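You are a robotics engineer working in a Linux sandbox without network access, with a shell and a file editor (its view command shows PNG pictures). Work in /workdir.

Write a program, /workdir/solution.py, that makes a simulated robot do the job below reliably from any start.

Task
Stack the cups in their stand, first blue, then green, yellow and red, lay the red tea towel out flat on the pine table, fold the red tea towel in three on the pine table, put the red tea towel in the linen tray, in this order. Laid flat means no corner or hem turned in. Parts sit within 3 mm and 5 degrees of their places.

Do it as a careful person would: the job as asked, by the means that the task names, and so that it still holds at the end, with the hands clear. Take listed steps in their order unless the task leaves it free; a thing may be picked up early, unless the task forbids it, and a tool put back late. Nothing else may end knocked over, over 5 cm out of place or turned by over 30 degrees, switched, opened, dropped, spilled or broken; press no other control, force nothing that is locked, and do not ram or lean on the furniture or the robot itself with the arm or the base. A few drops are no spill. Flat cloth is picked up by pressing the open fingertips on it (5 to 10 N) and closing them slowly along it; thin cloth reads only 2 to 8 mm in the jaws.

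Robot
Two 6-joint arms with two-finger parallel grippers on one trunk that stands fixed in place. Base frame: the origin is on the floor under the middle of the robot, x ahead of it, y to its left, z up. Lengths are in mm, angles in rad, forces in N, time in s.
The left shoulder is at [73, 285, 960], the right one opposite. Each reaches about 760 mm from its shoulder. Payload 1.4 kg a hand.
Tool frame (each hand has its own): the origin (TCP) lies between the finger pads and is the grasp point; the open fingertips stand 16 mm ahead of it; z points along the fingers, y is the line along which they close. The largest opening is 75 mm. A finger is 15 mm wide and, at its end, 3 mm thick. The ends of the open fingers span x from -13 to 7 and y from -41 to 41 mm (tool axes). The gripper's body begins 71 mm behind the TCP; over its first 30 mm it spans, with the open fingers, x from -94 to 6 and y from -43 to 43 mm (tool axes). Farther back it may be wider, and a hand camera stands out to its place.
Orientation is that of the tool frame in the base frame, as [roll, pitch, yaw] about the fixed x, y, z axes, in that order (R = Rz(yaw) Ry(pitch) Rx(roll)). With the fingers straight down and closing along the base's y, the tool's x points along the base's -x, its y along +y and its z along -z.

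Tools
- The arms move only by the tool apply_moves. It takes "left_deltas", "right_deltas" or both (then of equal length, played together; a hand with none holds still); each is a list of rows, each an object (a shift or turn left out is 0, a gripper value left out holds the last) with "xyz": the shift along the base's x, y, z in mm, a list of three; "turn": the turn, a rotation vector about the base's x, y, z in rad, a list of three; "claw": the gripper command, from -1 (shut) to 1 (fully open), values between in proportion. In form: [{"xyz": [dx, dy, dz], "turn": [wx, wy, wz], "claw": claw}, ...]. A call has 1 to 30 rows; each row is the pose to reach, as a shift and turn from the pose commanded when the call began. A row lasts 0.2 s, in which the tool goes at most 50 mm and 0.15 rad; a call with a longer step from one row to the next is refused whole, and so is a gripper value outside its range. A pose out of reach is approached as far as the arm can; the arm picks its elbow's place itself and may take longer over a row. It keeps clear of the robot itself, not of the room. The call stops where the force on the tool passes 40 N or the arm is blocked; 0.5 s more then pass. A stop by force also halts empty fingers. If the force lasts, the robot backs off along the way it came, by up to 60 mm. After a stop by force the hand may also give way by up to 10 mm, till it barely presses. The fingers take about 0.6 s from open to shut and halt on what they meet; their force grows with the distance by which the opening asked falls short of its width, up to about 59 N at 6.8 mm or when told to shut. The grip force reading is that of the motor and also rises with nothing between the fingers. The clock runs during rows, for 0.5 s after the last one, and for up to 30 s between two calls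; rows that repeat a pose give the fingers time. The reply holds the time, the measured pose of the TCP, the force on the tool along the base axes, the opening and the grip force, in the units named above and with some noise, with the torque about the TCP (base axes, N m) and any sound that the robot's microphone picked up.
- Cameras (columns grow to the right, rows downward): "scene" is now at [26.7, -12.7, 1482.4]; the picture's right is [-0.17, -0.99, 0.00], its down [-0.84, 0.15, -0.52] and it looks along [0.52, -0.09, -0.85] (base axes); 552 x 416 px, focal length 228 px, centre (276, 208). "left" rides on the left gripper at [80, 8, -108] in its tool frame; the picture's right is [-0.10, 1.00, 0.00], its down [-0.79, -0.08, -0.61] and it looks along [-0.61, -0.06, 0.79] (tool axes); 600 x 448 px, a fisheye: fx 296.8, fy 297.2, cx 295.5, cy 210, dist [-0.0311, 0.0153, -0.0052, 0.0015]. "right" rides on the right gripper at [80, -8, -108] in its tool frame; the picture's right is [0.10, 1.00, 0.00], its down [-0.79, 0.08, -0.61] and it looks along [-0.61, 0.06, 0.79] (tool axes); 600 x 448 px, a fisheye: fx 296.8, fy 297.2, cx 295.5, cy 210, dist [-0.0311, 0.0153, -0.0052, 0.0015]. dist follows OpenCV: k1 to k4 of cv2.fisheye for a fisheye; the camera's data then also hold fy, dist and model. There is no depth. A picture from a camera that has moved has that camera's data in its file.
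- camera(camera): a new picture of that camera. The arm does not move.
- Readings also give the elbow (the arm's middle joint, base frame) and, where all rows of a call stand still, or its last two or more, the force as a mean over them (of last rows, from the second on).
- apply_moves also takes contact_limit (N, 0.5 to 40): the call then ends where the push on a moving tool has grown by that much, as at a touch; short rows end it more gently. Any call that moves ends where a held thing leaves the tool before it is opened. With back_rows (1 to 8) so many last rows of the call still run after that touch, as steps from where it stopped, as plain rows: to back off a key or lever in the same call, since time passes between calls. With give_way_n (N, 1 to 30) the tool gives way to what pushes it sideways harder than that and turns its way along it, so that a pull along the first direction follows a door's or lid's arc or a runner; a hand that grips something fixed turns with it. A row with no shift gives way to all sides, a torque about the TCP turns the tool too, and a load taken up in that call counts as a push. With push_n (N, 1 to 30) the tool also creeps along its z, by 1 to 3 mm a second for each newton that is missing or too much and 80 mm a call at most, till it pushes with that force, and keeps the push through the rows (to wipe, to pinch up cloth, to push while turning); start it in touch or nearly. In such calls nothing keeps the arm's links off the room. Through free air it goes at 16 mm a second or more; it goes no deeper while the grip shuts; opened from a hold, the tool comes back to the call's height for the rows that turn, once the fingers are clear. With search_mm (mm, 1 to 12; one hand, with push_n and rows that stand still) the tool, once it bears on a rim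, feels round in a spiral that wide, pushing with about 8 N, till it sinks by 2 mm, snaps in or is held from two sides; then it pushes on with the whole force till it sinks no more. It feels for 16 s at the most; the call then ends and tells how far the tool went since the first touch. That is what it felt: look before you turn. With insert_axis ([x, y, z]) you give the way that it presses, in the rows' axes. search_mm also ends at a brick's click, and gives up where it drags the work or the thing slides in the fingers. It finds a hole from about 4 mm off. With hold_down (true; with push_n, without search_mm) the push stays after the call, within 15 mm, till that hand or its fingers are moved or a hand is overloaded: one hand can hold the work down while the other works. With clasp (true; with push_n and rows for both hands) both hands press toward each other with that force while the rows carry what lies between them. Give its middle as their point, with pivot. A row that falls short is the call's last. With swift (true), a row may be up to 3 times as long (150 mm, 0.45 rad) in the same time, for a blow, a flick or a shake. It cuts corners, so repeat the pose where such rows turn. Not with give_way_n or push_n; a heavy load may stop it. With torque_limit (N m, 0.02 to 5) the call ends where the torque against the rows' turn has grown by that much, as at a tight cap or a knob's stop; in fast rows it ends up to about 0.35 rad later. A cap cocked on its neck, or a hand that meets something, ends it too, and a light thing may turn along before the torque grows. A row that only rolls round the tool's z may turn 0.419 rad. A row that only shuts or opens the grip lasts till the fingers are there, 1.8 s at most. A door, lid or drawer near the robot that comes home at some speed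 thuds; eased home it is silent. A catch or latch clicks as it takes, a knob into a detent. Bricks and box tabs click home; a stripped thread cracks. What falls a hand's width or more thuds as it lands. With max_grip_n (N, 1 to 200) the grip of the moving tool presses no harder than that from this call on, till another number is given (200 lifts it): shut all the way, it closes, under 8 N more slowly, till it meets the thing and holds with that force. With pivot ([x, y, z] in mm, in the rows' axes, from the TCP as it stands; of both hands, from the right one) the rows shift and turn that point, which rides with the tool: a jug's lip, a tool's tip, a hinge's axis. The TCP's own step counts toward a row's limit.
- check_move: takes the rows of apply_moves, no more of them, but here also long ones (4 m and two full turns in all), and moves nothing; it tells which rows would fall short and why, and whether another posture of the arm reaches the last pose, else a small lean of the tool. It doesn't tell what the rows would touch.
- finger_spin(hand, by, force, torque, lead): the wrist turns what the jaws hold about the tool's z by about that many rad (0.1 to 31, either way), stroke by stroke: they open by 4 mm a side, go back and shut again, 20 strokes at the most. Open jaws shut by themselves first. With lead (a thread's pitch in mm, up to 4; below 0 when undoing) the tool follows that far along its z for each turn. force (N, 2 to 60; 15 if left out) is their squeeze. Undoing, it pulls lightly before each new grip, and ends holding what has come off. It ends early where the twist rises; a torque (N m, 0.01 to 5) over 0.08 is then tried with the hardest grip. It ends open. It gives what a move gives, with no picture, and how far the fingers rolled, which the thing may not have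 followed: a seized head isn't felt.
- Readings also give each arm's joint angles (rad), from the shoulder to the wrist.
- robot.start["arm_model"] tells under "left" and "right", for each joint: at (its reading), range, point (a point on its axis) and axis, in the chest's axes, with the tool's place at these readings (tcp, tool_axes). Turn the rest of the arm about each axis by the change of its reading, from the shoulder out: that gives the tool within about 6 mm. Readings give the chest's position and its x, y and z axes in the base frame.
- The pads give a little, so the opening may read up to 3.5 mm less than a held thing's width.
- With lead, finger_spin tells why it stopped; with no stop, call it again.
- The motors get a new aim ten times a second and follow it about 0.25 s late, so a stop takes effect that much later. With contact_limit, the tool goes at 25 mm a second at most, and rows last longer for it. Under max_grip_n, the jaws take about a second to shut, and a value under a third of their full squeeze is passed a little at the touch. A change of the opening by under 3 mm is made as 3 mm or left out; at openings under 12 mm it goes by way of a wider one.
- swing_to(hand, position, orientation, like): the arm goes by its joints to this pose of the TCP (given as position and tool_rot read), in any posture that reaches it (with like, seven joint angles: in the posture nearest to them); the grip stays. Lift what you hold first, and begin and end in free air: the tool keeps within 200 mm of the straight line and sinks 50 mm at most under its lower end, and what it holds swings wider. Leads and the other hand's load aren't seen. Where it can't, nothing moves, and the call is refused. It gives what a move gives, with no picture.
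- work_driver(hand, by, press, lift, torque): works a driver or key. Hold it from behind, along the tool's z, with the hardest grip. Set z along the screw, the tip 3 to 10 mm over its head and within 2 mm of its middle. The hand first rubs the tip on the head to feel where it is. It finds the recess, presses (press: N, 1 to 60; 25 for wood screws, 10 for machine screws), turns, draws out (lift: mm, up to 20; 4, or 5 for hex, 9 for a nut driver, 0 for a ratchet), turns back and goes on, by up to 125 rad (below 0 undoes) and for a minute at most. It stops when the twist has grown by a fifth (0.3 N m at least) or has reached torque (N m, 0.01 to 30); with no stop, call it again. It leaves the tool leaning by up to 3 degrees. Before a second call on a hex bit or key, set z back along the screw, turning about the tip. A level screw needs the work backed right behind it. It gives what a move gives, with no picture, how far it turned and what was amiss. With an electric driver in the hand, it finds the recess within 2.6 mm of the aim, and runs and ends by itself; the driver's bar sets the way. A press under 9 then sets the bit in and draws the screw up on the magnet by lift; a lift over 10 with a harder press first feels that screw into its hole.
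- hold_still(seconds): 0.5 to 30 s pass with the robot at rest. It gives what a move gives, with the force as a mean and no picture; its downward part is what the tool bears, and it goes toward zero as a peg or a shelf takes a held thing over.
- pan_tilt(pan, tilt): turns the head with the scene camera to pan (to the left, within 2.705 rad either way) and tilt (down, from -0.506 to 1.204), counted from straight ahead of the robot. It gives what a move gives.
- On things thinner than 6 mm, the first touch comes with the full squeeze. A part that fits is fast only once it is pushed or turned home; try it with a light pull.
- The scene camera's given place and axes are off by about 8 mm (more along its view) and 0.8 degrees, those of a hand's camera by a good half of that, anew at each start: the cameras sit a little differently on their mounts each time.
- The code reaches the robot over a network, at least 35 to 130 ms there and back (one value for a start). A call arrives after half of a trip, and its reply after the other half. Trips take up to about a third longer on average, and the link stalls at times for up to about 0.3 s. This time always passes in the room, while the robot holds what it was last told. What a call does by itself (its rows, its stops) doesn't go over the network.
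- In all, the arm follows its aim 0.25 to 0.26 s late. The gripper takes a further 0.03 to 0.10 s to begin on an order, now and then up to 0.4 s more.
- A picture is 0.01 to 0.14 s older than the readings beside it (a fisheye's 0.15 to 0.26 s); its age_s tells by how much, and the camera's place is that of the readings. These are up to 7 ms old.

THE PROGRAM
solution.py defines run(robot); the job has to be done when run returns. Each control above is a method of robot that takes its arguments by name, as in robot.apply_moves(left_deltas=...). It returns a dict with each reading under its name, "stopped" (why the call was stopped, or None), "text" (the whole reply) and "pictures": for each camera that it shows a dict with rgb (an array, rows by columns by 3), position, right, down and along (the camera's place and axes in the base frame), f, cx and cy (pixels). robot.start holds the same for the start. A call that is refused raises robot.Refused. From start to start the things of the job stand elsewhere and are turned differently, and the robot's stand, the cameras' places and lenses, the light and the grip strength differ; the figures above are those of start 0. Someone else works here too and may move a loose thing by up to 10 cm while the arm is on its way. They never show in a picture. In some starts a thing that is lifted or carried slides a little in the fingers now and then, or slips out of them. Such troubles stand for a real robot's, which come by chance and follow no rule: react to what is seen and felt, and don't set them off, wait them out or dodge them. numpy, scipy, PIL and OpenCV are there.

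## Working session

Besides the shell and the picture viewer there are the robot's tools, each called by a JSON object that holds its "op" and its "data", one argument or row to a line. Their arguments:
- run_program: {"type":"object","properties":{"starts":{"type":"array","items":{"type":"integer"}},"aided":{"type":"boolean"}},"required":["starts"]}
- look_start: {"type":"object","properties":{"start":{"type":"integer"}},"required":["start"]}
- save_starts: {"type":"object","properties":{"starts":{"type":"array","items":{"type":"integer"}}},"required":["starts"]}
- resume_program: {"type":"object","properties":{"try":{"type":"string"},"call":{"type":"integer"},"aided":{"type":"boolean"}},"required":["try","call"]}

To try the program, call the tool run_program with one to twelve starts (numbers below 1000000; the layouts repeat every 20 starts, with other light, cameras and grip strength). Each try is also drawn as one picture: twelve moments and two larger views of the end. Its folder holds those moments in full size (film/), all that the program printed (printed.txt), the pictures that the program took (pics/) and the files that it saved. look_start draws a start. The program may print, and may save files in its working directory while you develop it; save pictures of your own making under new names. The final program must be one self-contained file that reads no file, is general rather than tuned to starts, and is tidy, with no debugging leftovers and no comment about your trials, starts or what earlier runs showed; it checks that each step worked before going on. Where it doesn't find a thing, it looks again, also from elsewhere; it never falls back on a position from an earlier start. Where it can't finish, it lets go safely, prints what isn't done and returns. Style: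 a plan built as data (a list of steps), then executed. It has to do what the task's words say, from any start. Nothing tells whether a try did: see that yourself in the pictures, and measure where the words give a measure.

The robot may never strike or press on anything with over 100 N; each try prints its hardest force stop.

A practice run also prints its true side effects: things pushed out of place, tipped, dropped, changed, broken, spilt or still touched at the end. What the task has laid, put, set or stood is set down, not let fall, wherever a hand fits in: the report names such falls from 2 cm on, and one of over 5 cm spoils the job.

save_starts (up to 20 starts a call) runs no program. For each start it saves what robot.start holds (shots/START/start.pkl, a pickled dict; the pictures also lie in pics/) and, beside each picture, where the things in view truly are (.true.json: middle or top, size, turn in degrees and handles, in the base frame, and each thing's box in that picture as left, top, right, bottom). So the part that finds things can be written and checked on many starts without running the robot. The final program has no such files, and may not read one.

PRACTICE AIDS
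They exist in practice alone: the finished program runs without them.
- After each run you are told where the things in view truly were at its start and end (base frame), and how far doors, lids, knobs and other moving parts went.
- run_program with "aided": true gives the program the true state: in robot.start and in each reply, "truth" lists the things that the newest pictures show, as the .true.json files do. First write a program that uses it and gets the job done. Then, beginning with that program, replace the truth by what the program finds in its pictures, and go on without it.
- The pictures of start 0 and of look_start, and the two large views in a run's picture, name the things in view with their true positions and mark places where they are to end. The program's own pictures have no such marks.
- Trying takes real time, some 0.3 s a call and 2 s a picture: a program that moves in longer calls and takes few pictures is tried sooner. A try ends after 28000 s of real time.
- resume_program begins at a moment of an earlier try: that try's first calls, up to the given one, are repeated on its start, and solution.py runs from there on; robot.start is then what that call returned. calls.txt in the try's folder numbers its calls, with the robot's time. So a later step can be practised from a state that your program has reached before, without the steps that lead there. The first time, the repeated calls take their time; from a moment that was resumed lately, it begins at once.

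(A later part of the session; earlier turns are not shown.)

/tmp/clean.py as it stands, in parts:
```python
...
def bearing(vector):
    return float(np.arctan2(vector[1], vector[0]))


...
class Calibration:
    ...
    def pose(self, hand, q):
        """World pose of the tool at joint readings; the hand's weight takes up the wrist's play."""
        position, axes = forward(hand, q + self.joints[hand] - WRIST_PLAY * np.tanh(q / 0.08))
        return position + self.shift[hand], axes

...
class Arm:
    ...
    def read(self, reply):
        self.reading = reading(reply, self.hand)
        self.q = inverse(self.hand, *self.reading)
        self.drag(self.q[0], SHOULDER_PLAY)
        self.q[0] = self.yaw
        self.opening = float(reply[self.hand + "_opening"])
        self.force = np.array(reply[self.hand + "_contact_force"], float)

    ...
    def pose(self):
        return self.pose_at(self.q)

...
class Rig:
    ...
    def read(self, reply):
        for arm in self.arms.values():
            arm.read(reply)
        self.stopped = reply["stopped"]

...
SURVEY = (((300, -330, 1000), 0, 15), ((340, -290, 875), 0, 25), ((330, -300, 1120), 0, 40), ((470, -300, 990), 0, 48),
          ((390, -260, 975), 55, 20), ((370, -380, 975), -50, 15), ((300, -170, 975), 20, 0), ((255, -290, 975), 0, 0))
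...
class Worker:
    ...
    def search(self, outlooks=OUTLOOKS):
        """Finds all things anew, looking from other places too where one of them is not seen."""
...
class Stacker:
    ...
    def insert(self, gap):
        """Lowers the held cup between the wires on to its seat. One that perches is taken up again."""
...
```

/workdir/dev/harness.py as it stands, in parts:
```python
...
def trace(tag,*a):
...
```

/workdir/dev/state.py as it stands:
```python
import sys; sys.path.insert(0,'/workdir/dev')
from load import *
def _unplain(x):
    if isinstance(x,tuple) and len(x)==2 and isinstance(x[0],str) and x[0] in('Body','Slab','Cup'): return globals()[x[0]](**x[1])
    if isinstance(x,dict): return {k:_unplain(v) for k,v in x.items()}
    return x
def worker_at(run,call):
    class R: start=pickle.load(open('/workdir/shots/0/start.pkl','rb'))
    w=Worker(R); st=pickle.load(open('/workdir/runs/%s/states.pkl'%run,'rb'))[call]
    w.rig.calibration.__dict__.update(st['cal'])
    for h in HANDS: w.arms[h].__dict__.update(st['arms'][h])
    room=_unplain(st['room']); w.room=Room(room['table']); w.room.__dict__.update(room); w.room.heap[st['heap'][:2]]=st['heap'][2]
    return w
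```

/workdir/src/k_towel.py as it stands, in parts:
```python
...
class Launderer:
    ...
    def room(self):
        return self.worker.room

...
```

View /workdir/view/m.png

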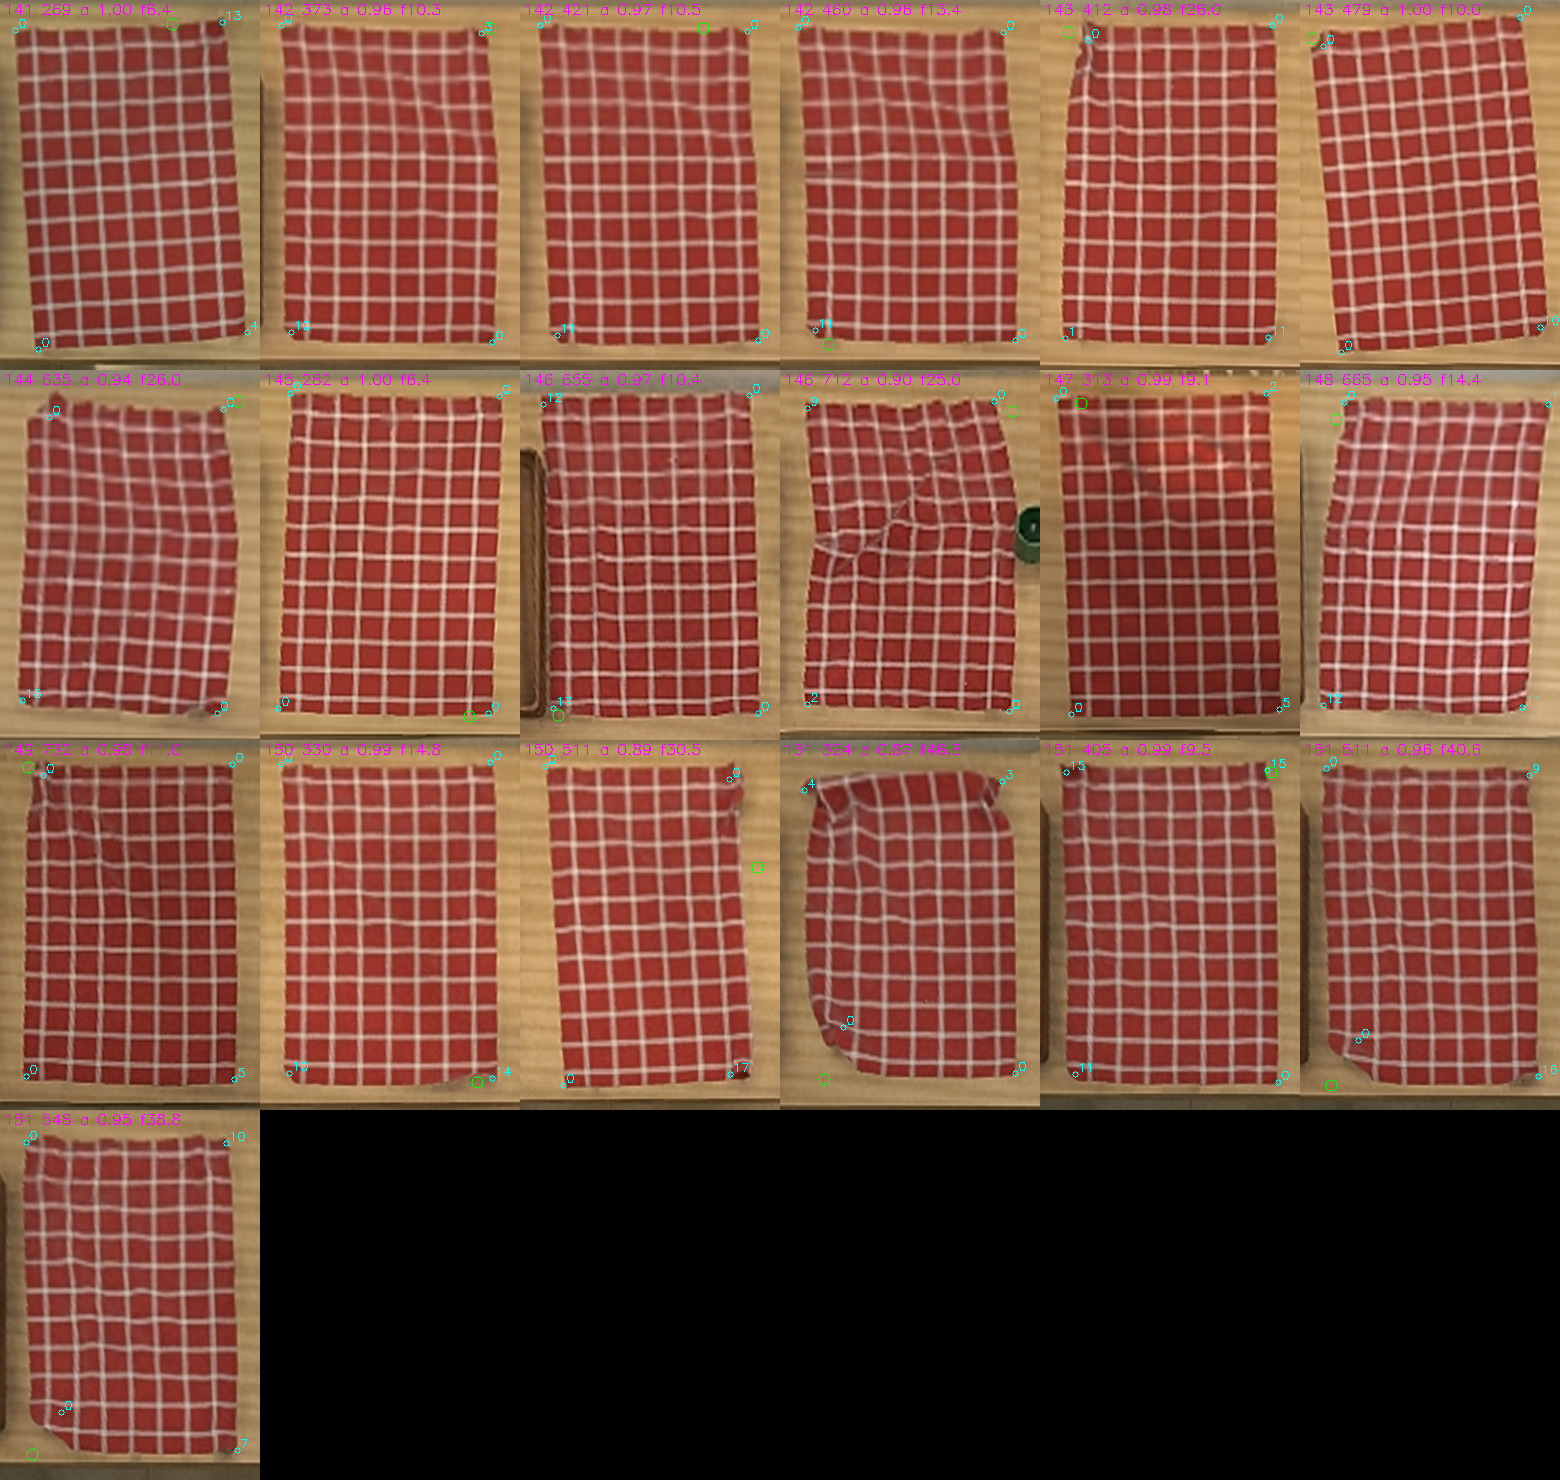

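```bash
cd /workdir; cat > dev/folds.py <<'E'
import sys,re,glob,json,numpy as np
for d in sorted(sum([glob.glob('/workdir/runs/%s*'%p) for p in sys.argv[1:]],[])):
    try: L=open(d+'/trace.txt').read().splitlines()
    except: continue
    last=-99
    for i,l in enumerate(L):
        p=l.split()
        if len(p)>3 and p[2]=='far' and 'TRUE' in l:
            n=int(p[0]); first=n-last>12; last=n
            if not first: continue
            c=np.array(json.loads(re.search(r'(\[\[.*\]\])',l).group(1)))
            pre=[x for x in L[:i] if ' SURVEY ' in x][-1]; c0=np.array(json.loads(re.search(r'(\[\[.*\]\])',pre).group(1)))
            o=np.argsort(c0[:,0]); near=o[:2][np.argsort(-c0[o[:2],1])]; far=o[2:][np.argsort(-c0[o[2:],1])]
            pins=[x.split() for x in L[max(i-25,0):i] if ' PINCH ' in x]; pins=[[x for x in pins if x[3]==h][-1] for h in('left','right')]
            pr=[x for x in L[:i] if ' pressed ' in x][-1]; pos=[np.array(x.split(),float) for x in re.findall(r'pos \[([^\]]*)\]',pr)]; F=[np.array(x.split(),float)[2] for x in re.findall(r'F \[([^\]]*)\]',pr)]
            post=[x for x in L[i:] if ' SURVEY ' in x]; s=re.search(r'SURVEY (\S+) (\[.*?\]) \S+ (\S+).*TRUE (\S+)',post[0]).groups() if post else ''
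            print(d[-12:],n,'flapz',c[near,2]-741,'dy',(c[far,1]-c0[far,1]),'farx',c[far,0],'s',[round(q[0]-c0[k,0]) for q,k in zip(pos,near)],'F',np.round(F),'roll/lean/open',[(x[8],x[10],x[-1]) for x in pins],s)
E
python3 dev/folds.py 02 03 | sed "s/'//g" | cut -c1-250
```

```text
/023_start29 171 flapz [32 40] dy [6 7] farx [475 473] s [136, 139] F [ 9. 12.] roll/lean/open [(-103, 3, 2.0), (-47, 6, 1.9)] (0.35, [164.9 306.9], 8.58, 0.37)
/024_start29 171 flapz [33 41] dy [6 8] farx [476 473] s [138, 141] F [ 8. 12.] roll/lean/open [(-102, 3, 2.0), (-47, 6, 1.9)] (0.35, [166.5 303.6], 7.44, 0.38)
/025_start29 171 flapz [32 39] dy [7 8] farx [474 472] s [136, 142] F [ 9. 11.] roll/lean/open [(-102, 3, 2.0), (-47, 6, 1.9)] (0.35, [164.7 305.6], 9.2, 0.37)
/026_start29 171 flapz [33 39] dy [ 9 10] farx [475 471] s [136, 139] F [ 9. 13.] roll/lean/open [(-102, 3, 2.0), (-47, 6, 2.0)] (0.36, [166.7 303.4], 7.62, 0.38)
/027_start29 171 flapz [32 41] dy [7 8] farx [475 473] s [136, 142] F [ 9. 12.] roll/lean/open [(-102, 3, 2.0), (-47, 6, 1.9)] (0.35, [162.7 306.2], 10.24, 0.37)
/028_start29 171 flapz [34 39] dy [ 9 10] farx [474 471] s [136, 139] F [ 8. 11.] roll/lean/open [(-102, 3, 2.0), (-47, 6, 2.0)] (0.35, [165.3 304.2], 6.91, 0.36)
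/029_start29 171 flapz [32 38] dy [8 9] farx [476 472] s [138, 139] F [ 8. 11.] roll/lean/open [(-102, 3, 2.0), (-47, 6, 1.9)] (0.35, [165.2 304.2], 7.06, 0.36)
/030_start29 171 flapz [33 39] dy [10 10] farx [475 472] s [136, 140] F [ 8. 13.] roll/lean/open [(-103, 2, 2.0), (-47, 6, 2.0)] (0.35, [163.7 302.4], 5.96, 0.37)
031_start100 248 flapz [32 35] dy [-10 -10] farx [475 479] s [137, 139] F [11. 10.] roll/lean/open [(-110, 6, 2.2), (-68, 6, 1.9)] (0.35, [166.4 305.9], 7.69, 0.37)
031_start105 375 flapz [32 35] dy [-5 -3] farx [467 462] s [141, 138] F [12. 12.] roll/lean/open [(-108, 6, 2.2), (-58, 6, 1.8)] (0.34, [162.8 304.1], 11.42, 0.37)
031_start106 326 flapz [35 30] dy [ 8 11] farx [470 457] s [146, 142] F [11.  8.] roll/lean/open [(-99, 6, 2.7), (-53, 6, 2.0)] (0.34, [162.3 302. ], 9.51, 0.37)
031_start116 268 flapz [30 31] dy [-26 -21] farx [454 479] s [146, 142] F [11.  9.] roll/lean/open [(-103, 6, 2.5), (-58, 6, 2.0)] (0.39, [189.6 298.4], 18.93, 0.42)
032_start129 472 flapz [40 33] dy [-19 -13] farx [469 467] s [128, 134] F [10. 11.] roll/lean/open [(-111, 7, 2.1), (-55, 6, 2.1)] (0.35, [168.7 307.6], 11.09, 0.37)
039_start141 283 flapz [30 36] dy [-22 -20] farx [457 467] s [144, 135] F [ 9. 10.] roll/lean/open [(-113, 9, 2.2), (-67, 6, 1.9)] (0.35, [165.3 300. ], 9.87, 0.37)
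039_start142 501 flapz [55 29] dy [33 38] farx [485 477] s [135, 142] F [ 9. 11.] roll/lean/open [(-96, 7, 1.6), (-45, 6, 2.1)] (0.37, [180.5 307.7], 14.45, 0.39)
039_start143 493 flapz [30 39] dy [-30 -26] farx [444 484] s [148, 136] F [ 9. 10.] roll/lean/open [(-103, 6, 2.5), (-56, 6, 1.9)] (0.35, [166.  302.3], 7.65, 0.38)
039_start145 296 flapz [33 30] dy [ 9 12] farx [477 472] s [141, 143] F [ 9. 14.] roll/lean/open [(-109, 6, 2.2), (-54, 6, 1.9)] (0.35, [164.9 301.2], 7.19, 0.37)
039_start147 327 flapz [31 30] dy [-11 -11] farx [472 481] s [140, 136] F [12. 10.] roll/lean/open [(-108, 6, 2.1), (-59, 6, 1.8)] (0.35, [164.4 303.8], 6.49, 0.37)
039_start149 755 flapz [45 33] dy [7 7] farx [470 471] s [140, 139] F [13. 12.] roll/lean/open [(-95, 7, 1.9), (-46, 7, 2.1)] (0.41, [192.  299.8], 20.07, 0.44)
039_start150 398 flapz [38 24] dy [-25 -27] farx [466 483] s [163] F [11.] roll/lean/open [(-102, 6, 2.1), (-51, 9, 2.7)] (0.34, [168.4 303.4], 14.13, 0.36)
039_start151 419 flapz [68 28] dy [16 21] farx [443 463] s [143, 140] F [ 6. 11.] roll/lean/open [(-79, 9, 2.0), (-37, 18, 2.0)] (0.32, [158.2 316. ], 18.5, 0.35)
```

```bash
cd /workdir; cat > /tmp/t.py <<'E'
import sys; sys.path.insert(0,'/workdir/dev')
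from state import *
for run,n in [('039_start141',283),('039_start142',501),('039_start143',493),('039_start145',296),('039_start147',327),('039_start149',755),('039_start151',419)]:
    for k in (-5,-4,-2):
        w=worker_at(run,n+k)
        print(run,n+k,*['%s pos %s yaw %.0f closing-tilt %.1f z %s q %s|'%(h[0],a.pose[0].round(),np.degrees(bearing(-a.pose[1][:,0])),np.degrees(np.arcsin(a.pose[1][2,1])),a.pose[1][:,2],a.q) for h,a in w.arms.items()])
    print(w.room.tray.centre)
E
python3 /tmp/t.py
```

```text
039_start141 278 l pos [419.  75. 755.] yaw 87 closing-tilt 1.4 z [-0.03 -0.14 -0.99] q [-0.43  0.68  1.91  0.39 -0.16 -1.97]| r pos [ 433. -160.  759.] yaw 93 closing-tilt 1.1 z [-0.02  0.1  -0.99] q [ 0.42  0.75  1.71  0.63  0.09 -1.16]|
039_start141 279 l pos [425.  70. 787.] yaw 88 closing-tilt 0.9 z [-0.02 -0.16 -0.99] q [-0.43  0.61  1.87  0.48 -0.17 -1.98]| r pos [ 436. -159.  791.] yaw 93 closing-tilt 0.2 z [-0.01  0.1  -0.99] q [ 0.42  0.68  1.68  0.71  0.09 -1.16]|
039_start141 281 l pos [276.  61. 920.] yaw 76 closing-tilt 1.0 z [-0.08 -0.24 -0.97] q [-0.64 -0.03  2.16  0.79 -0.26 -1.99]| r pos [ 287. -167.  926.] yaw 94 closing-tilt 0.1 z [-0.01  0.1  -0.99] q [ 0.61 -0.01  2.05  1.01  0.08 -0.98]|
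[481.41 246.83]
039_start142 496 l pos [440. 185. 764.] yaw 39 closing-tilt 0.1 z [ 0.02  0.02 -1.  ] q [-0.22  0.84  1.56  0.74  0.04 -0.92]| r pos [420. -40. 764.] yaw 87 closing-tilt 0.6 z [-0.   0.1 -1. ] q [ 0.67  0.93  1.37  0.76  0.09 -0.78]|
039_start142 497 l pos [439. 187. 794.] yaw 87 closing-tilt 0.8 z [-0.02 -0.13 -0.99] q [-0.13  0.69  1.73  0.74 -0.12 -1.67]| r pos [423. -37. 784.] yaw 87 closing-tilt 0.1 z [ 0.    0.11 -0.99] q [ 0.67  0.9   1.34  0.8   0.09 -0.78]|
039_start142 499 l pos [286. 194. 924.] yaw 87 closing-tilt -0.2 z [ 0.   -0.08 -1.  ] q [-0.21 -0.09  2.19  1.04 -0.06 -1.75]| r pos [275. -26. 918.] yaw 87 closing-tilt 0.1 z [ 0.    0.12 -0.99] q [ 0.95  0.34  1.68  0.99  0.08 -0.51]|
[481.42 346.17]
039_start143 488 l pos [426. 193. 761.] yaw 95 closing-tilt 0.5 z [-0.   -0.09 -1.  ] q [-0.13  0.68  1.9   0.57 -0.1  -1.79]| r pos [447. -38. 759.] yaw 95 closing-tilt 1.1 z [-0.03  0.1  -0.99] q [ 0.62  0.99  1.24  0.83  0.16 -0.98]|
039_start143 489 l pos [424. 189. 789.] yaw 95 closing-tilt 0.9 z [-0.01 -0.1  -0.99] q [-0.14  0.61  1.88  0.65 -0.12 -1.8 ]| r pos [450. -36. 790.] yaw 95 closing-tilt 0.2 z [-0.01  0.11 -0.99] q [ 0.62  0.94  1.21  0.9   0.16 -0.98]|
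039_start143 491 l pos [270. 172. 919.] yaw 95 closing-tilt 0.8 z [-0.  -0.1 -1. ] q [-0.31 -0.16  2.27  1.03 -0.11 -1.97]| r pos [290. -54. 921.] yaw 95 closing-tilt 0.0 z [-0.01  0.11 -0.99] q [ 0.86  0.27  1.75  1.    0.15 -0.75]|
[482.68 398.48]
039_start145 291 l pos [387. 132. 758.] yaw 88 closing-tilt 1.1 z [-0.02 -0.09 -1.  ] q [-0.32  0.56  2.1   0.37 -0.13 -1.9 ]| r pos [ 381. -102.  766.] yaw 88 closing-tilt 0.8 z [-0.01  0.1  -0.99] q [ 0.6   0.73  1.75  0.61  0.11 -0.94]|
039_start145 292 l pos [390. 129. 791.] yaw 89 closing-tilt 0.6 z [-0.01 -0.11 -0.99] q [-0.32  0.47  2.07  0.47 -0.15 -1.91]| r pos [ 381. -103.  789.] yaw 88 closing-tilt 0.5 z [-0.01  0.1  -1.  ] q [ 0.6   0.67  1.75  0.68  0.1  -0.95]|
039_start145 294 l pos [285. 128. 921.] yaw 83 closing-tilt 0.5 z [-0.02 -0.11 -0.99] q [-0.45 -0.11  2.18  0.93 -0.14 -1.95]| r pos [ 277. -100.  920.] yaw 88 closing-tilt 0.4 z [-0.    0.11 -0.99] q [ 0.8   0.17  1.9   1.    0.1  -0.76]|
[428.35 294.39]
039_start147 322 l pos [373. 116. 762.] yaw 86 closing-tilt 0.8 z [-0.02 -0.1  -1.  ] q [-0.37  0.62  2.01  0.5  -0.08 -1.88]| r pos [ 375. -116.  762.] yaw 92 closing-tilt 0.6 z [-0.01  0.1  -0.99] q [ 0.58  0.68  1.85  0.56  0.1  -1.02]|
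039_start147 323 l pos [375. 114. 792.] yaw 86 closing-tilt 0.1 z [-0.01 -0.11 -0.99] q [-0.37  0.54  2.    0.57 -0.09 -1.88]| r pos [ 376. -116.  790.] yaw 92 closing-tilt 0.7 z [-0.02  0.1  -1.  ] q [ 0.58  0.61  1.82  0.65  0.1  -1.03]|
039_start147 325 l pos [275. 107. 921.] yaw 80 closing-tilt 0.3 z [-0.02 -0.1  -0.99] q [-0.53  0.    2.11  0.99 -0.08 -1.93]| r pos [ 284. -122.  922.] yaw 92 closing-tilt 0.3 z [-0.01  0.11 -0.99] q [ 0.73  0.12  1.95  1.    0.09 -0.89]|
[433.19 396.77]
039_start149 750 l pos [384. 212. 763.] yaw 90 closing-tilt 1.0 z [-0.02 -0.11 -0.99] q [-0.09  0.54  2.16  0.38 -0.1  -1.67]| r pos [385. -18. 761.] yaw 90 closing-tilt 0.9 z [-0.02  0.11 -0.99] q [ 0.74  0.89  1.43  0.77  0.09 -0.8 ]|
039_start149 751 l pos [390. 210. 791.] yaw 90 closing-tilt -0.3 z [ 0.01 -0.12 -0.99] q [-0.09  0.46  2.14  0.46 -0.11 -1.67]| r pos [389. -17. 794.] yaw 90 closing-tilt -0.1 z [ 0.    0.12 -0.99] q [ 0.74  0.83  1.4   0.84  0.09 -0.8 ]|
039_start149 753 l pos [281. 210. 924.] yaw 90 closing-tilt -0.4 z [ 0.01 -0.12 -0.99] q [-0.13 -0.22  2.31  0.97 -0.11 -1.71]| r pos [280. -17. 922.] yaw 90 closing-tilt -0.3 z [ 0.01  0.11 -0.99] q [ 0.93  0.39  1.58  1.08  0.07 -0.61]|
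[429.22 398.91]
039_start151 414 l pos [432. 297. 762.] yaw 37 closing-tilt 0.7 z [ 0.05  0.05 -1.  ] q [ 0.04  0.77  1.69  0.67  0.04 -0.59]| r pos [417.  71. 765.] yaw 91 closing-tilt 0.2 z [-0.01  0.29 -0.96] q [ 0.78  1.08  1.06  0.8   0.25 -0.75]|
039_start151 415 l pos [424. 297. 794.] yaw 91 closing-tilt 0.6 z [-0.01 -0.15 -0.99] q [ 0.18  0.66  1.8   0.76 -0.17 -1.38]| r pos [421.  74. 794.] yaw 85 closing-tilt -0.1 z [ 0.03  0.31 -0.95] q [ 0.77  1.03  1.04  0.82  0.24 -0.64]|
039_start151 417 l pos [276. 292. 926.] yaw 91 closing-tilt -0.1 z [ 0.   -0.11 -0.99] q [ 0.23 -0.11  2.21  1.1  -0.12 -1.33]| r pos [282.  70. 923.] yaw 91 closing-tilt 0.2 z [-0.01  0.16 -0.99] q [ 1.03  0.63  1.22  1.15  0.12 -0.5 ]|
[481.33 450.44]
```

```bash
cd /workdir; cat dev/intray.py; python3 dev/intray.py 03; grep -n "def gripper_parts" -A32 src/*.py | cut -c1-200
```

```text
# intray.py RUN : packet before, hanging, and in the tray
import sys,re; sys.path.insert(0,'/workdir/dev')
from load import *
ims=[];lab=[]
for d in sorted(glob.glob('/workdir/runs/%s_*'%sys.argv[1])):
    run=d.split('/')[-1]; L=open(d+'/trace.txt').read().splitlines()
    if len(sys.argv)>2 and run.split('start')[1] not in sys.argv[2:]: continue
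    k=[i for i,l in enumerate(L) if 'DONE fold' in l]
    if not k: continue
    a=int(L[k[-1]].split()[0]); log,V,cal,table=cal_views(run,set(range(a,a+40))); S=[v for v in V.values() if not v.fisheye]
    def plan(v,c,z):
        ys=np.arange(c[1]+190,c[1]-190,-1.); xs=np.arange(c[0]+190,c[0]-190,-1.)
        g=np.dstack([*np.meshgrid(xs,ys,indexing='ij'),np.full((len(xs),len(ys)),z)]); px=v.project(g).astype(np.float32)
        im=cv2.remap(v.rgb[...,::-1],px[...,0],px[...,1],cv2.INTER_CUBIC).copy(); t=[t for t in v.truth or [] if 'towel' in t['name']]
        for k,c in enumerate(t[0]['own_corners'] if t else []):
            p=(int((ys[0]-c[1])),int((xs[0]-c[0]))); cv2.circle(im,p,3,(255,255,0),1); cv2.putText(im,'%d z%d'%(k,c[2]-740),(p[0]+3,p[1]-3),0,0.4,(255,255,0),1)
        ims.append(im); lab.append('%s %d'%(run[-3:],v.idx)+(' %.2f top %d'%(t[0]['lies_open'],t[0]['top_z']) if t else ''))
    area=Slab(table.centre,table.yaw,table.half+30,CLOTH_Z)
    plan(S[0],Outline(S[0],area).rectangle().centre,745.)
    for v in S[2:4]: ims.append(cv2.resize(v.rgb[40:330,0:290,::-1],(380,380),interpolation=cv2.INTER_CUBIC)); lab.append('%d'%v.idx)
    plan(S[-1],table.centre+[-35,365],752.)
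mont(ims,4,'/workdir/view/m.png',1,lab)
src/b_view.py:137:def gripper_parts(opening):
src/b_view.py-138-    """Corners of the hand's convex parts in tool axes: fingers, palm, wrist, camera and its stalk."""
src/b_view.py-139-    tip = np.array([[7, 0, 16], [7, 3, 16], [-3, 0, 16], [-3, 3, 16], [8, 0, -8], [7, 9, -8], [-26, 0, -8], [-26, 6, -8]])
src/b_view.py-140-    root = np.array([[8, 0, -8], [7, 9, -8], [-26, 0, -8], [-26, 6, -8], [9, 0, -66], [9, 27, -58], [8, 20, -36],
src/b_view.py-141-                     [-92, 0, -54], [-92, 24, -54]])
src/b_view.py-142-    fingers = [(part + [0, opening / 2, 0]) * [1, side, 1] for part in (tip, root) for side in (1, -1)]
src/b_view.py-143-    return fingers + [box((6, -94), (-45, 45), (-66, -88)), box((-14, -128), (-45, 45), (-140, -215)),
src/b_view.py-144-                      box((-14, -93), (-32, 32), (-85, -140)),
src/b_view.py-145-                      np.array([[x, y, z] for x, z in ((91, -107), (102, -123), (84, -140), (68, -119)) for y in (-22, 22)]),
src/b_view.py-146-                      box((-14, 75), (-12, 12), (-121, -129))]
src/b_view.py-147-
src/b_view.py-148-
src/b_view.py-149-def strongest_step(profiles, offsets, sharpness=0.3):
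src/b_view.py-150-    """Where each sampled profile of edge strength peaks, and how strongly."""
src/b_view.py-151-    index = (profiles * np.exp(-sharpness * (offsets / offsets[-1]) ** 2)).argmax(1)
src/b_view.py-152-    inside = (index > 0) & (index < len(offsets) - 1)
src/b_view.py-153-    return offsets[index], profiles[np.arange(len(index)), index] * inside
src/b_view.py-154-
src/b_view.py-155-
src/b_view.py-156-def finger_tip_pixels(views):
src/b_view.py-157-    """Pixels of the open fingertips, from pictures with differing backgrounds; None if unclear."""
src/b_view.py-158-    view = views[0]
src/b_view.py-159-    light = np.max([np.log(blur(v.rgb.astype(np.float32), 0.7).max(2) + 8) for v in views], 0)
src/b_view.py-160-    position, axes = view.tool
src/b_view.py-161-    shifts = np.dstack(np.meshgrid(*[np.arange(-14, 14.1, 0.5)] * 2)).reshape(-1, 1, 2)
src/b_view.py-162-    found = []
src/b_view.py-163-    for side in (1, -1):
src/b_view.py-164-        outline = np.array([[-9, -1.2, 0], [0, -1.2, 0], [0, 1.2, 0], [-2, 7.5, -17]]) * [1, side, 1]
src/b_view.py-165-        tip = FINGER_TIP * [1, side, 1]
src/b_view.py-166-        corners = view.project(position + (tip + outline) @ axes.T)
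src/b_view.py-167-        points, normals = [], []
src/b_view.py-168-        for a, b, count in zip(corners, corners[1:], (10, 8, 10)):
src/b_view.py-169-            points += [a + (b - a) * t for t in np.linspace(0.15, 0.85, count)]Traceback (most recent call last):
  File "/workdir/dev/intray.py", line 22, in <module>
    mont(ims,4,'/workdir/view/m.png',1,lab)
    ~~~~^^^^^^^^^^^^^^^^^^^^^^^^^^^^^^^^^^^
  File "/workdir/dev/mont.py", line 3, in mont
    H=max(i.shape[0] for i in ims); W=max(i.shape[1] for i in ims); T=[]
ValueError: max() iterable argument is empty
```

View /workdir/view/m.png

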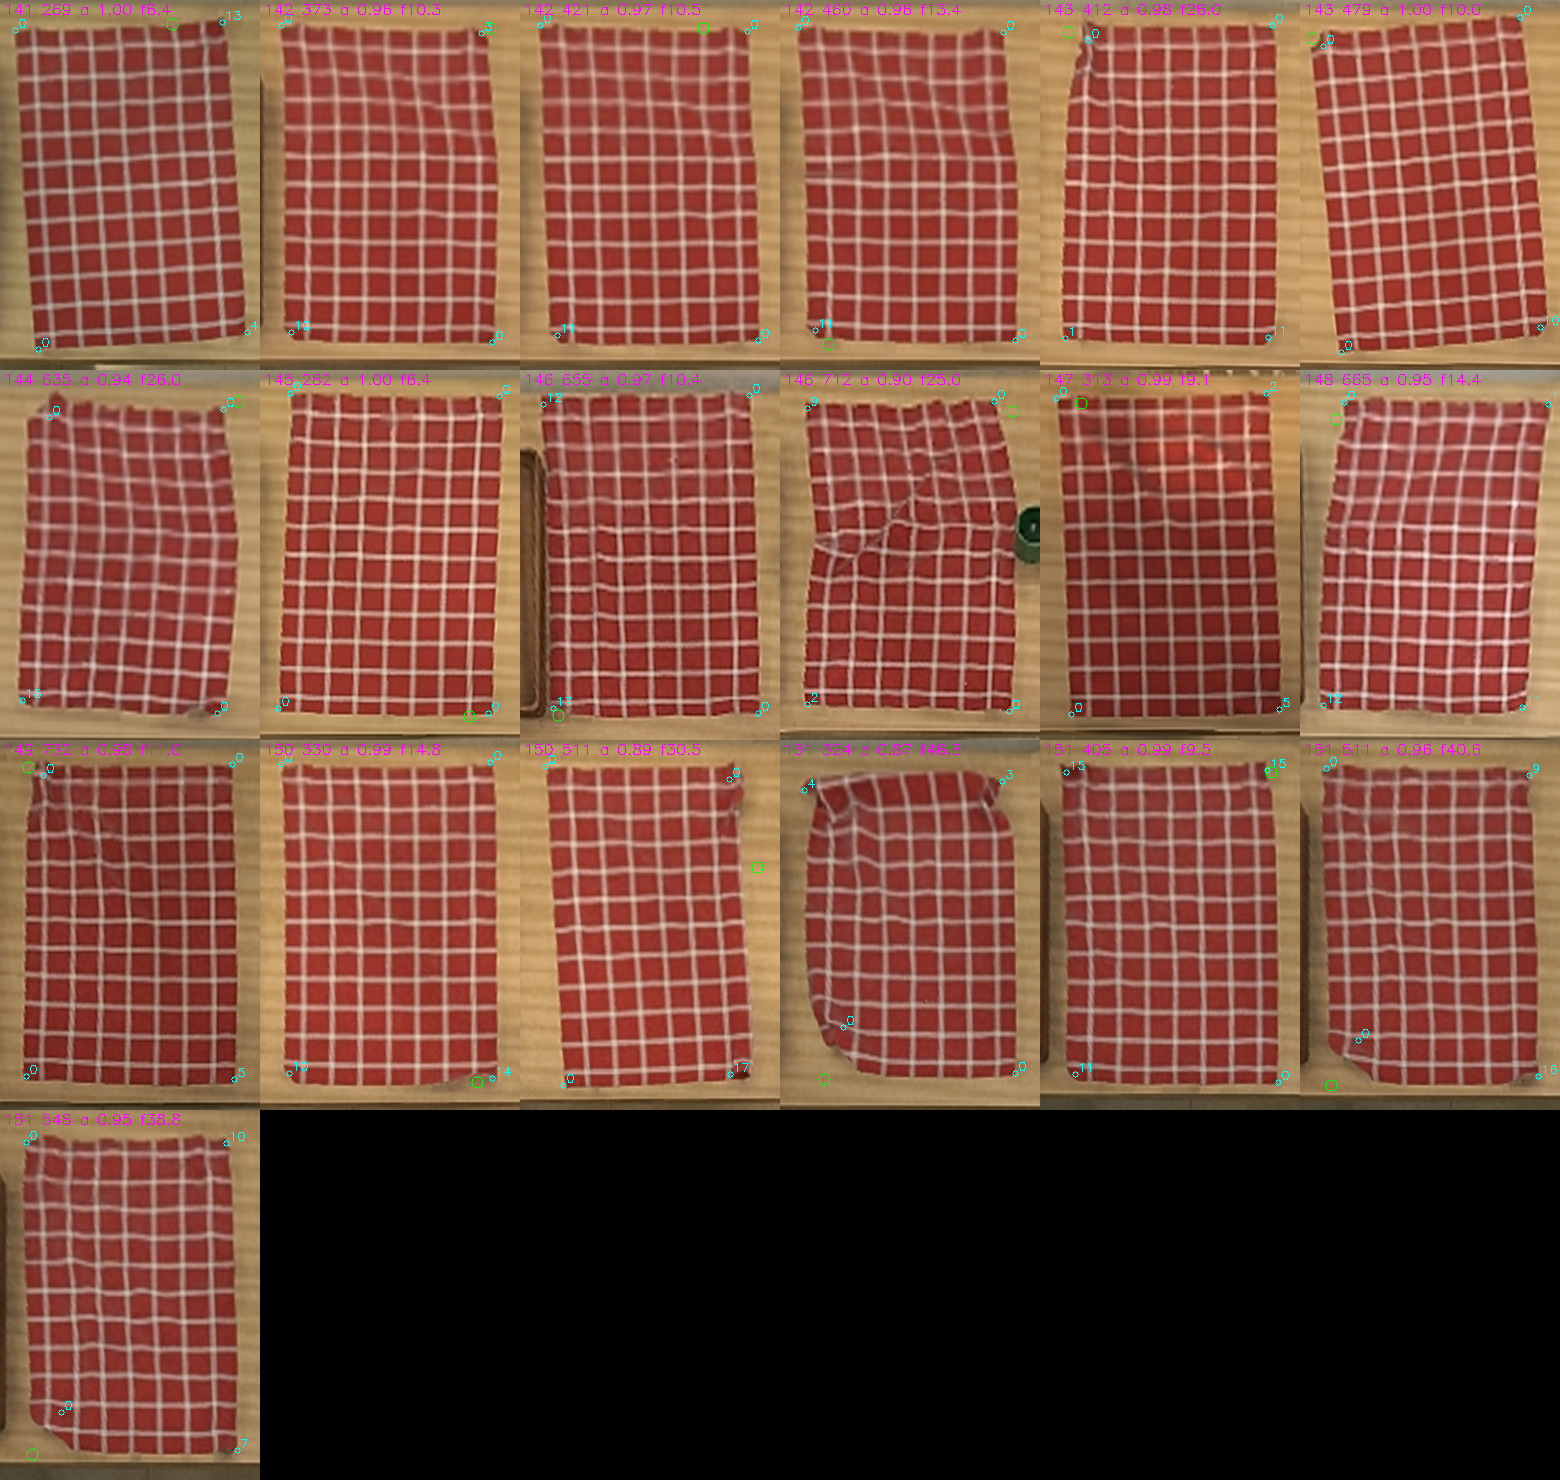

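```bash
cd /workdir; python3 dev/intray.py 039 141 145 147 143; for r in 031_start100 031_start105 031_start106 032_start129 039_start141 039_start145 039_start147 039_start143; do grep -h "TRAY\|smoothed" runs/$r/trace.txt | tail -2 | cut -c1-120; done
```

```text
271 524s smoothed pos [392.5 253.5 773.4] err [16.9 -0.9  5.5] rot [-0.4 -2.5  0.5] F [4.3 0.3 5.2] open 74.4
274 530s TRAY -12.86 [165.9 317.9] [ 1.3 -5.9]
398 767s smoothed pos [339.  307.8 770.6] err [10.1  4.5  2.6] rot [ 0.8 -1.6  0.2] F [ 4.5 -0.7  3.2] open 74.8
401 774s TRAY -14.81 [163.2 318. ] [-2.1  0.9]
348 685s smoothed pos [391.  357.8 769.3] err [9.4 3.7 1.4] rot [ 1.1 -1.4  0.5] F [ 2.7 -0.1  2.2] open 74.8
351 691s TRAY -16.04 [164.4 303.9] [ 8.5 -5.8]
500 1019s smoothed pos [329.5 421.  774.6] err [3.4 4.8 6.6] rot [ 0.9 -1.8  0.1] F [3.  0.4 4.1] open 74.8
503 1024s TRAY 7.11 [170.1 309.8] [-7.6 15. ]
312 618s smoothed pos [382.  265.5 768.1] err [-0.   1.9  0.2] rot [-0.1  0.   0.1] F [ 2.9 -0.9  2.8] open 74.4
315 624s TRAY 4.75 [170.7 321. ] [12.  15.1]
324 691s smoothed pos [335.6 314.1 769.7] err [7.6 3.9 1.7] rot [ 1.2 -1.1  0.1] F [ 3.7 -0.1  4.2] open 74.8
327 697s TRAY 2.52 [174.8 326.9] [ 4.9 12.3]
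356 712s smoothed pos [344.3 416.2 772.8] err [11.6  2.8  4.8] rot [ 0.6 -2.5  0.3] F [4.3 0.8 5.8] open 74.9
359 718s TRAY 3.9 [163.2 321.6] [16.  11.4]
521 1005s smoothed pos [390.7 415.5 771.5] err [8.9 0.4 3.5] rot [ 0.8 -1.8  0.1] F [4.2 1.2 4.7] open 74.8
524 1011s TRAY 1.99 [168.3 313. ] [-5.  18.4]
```

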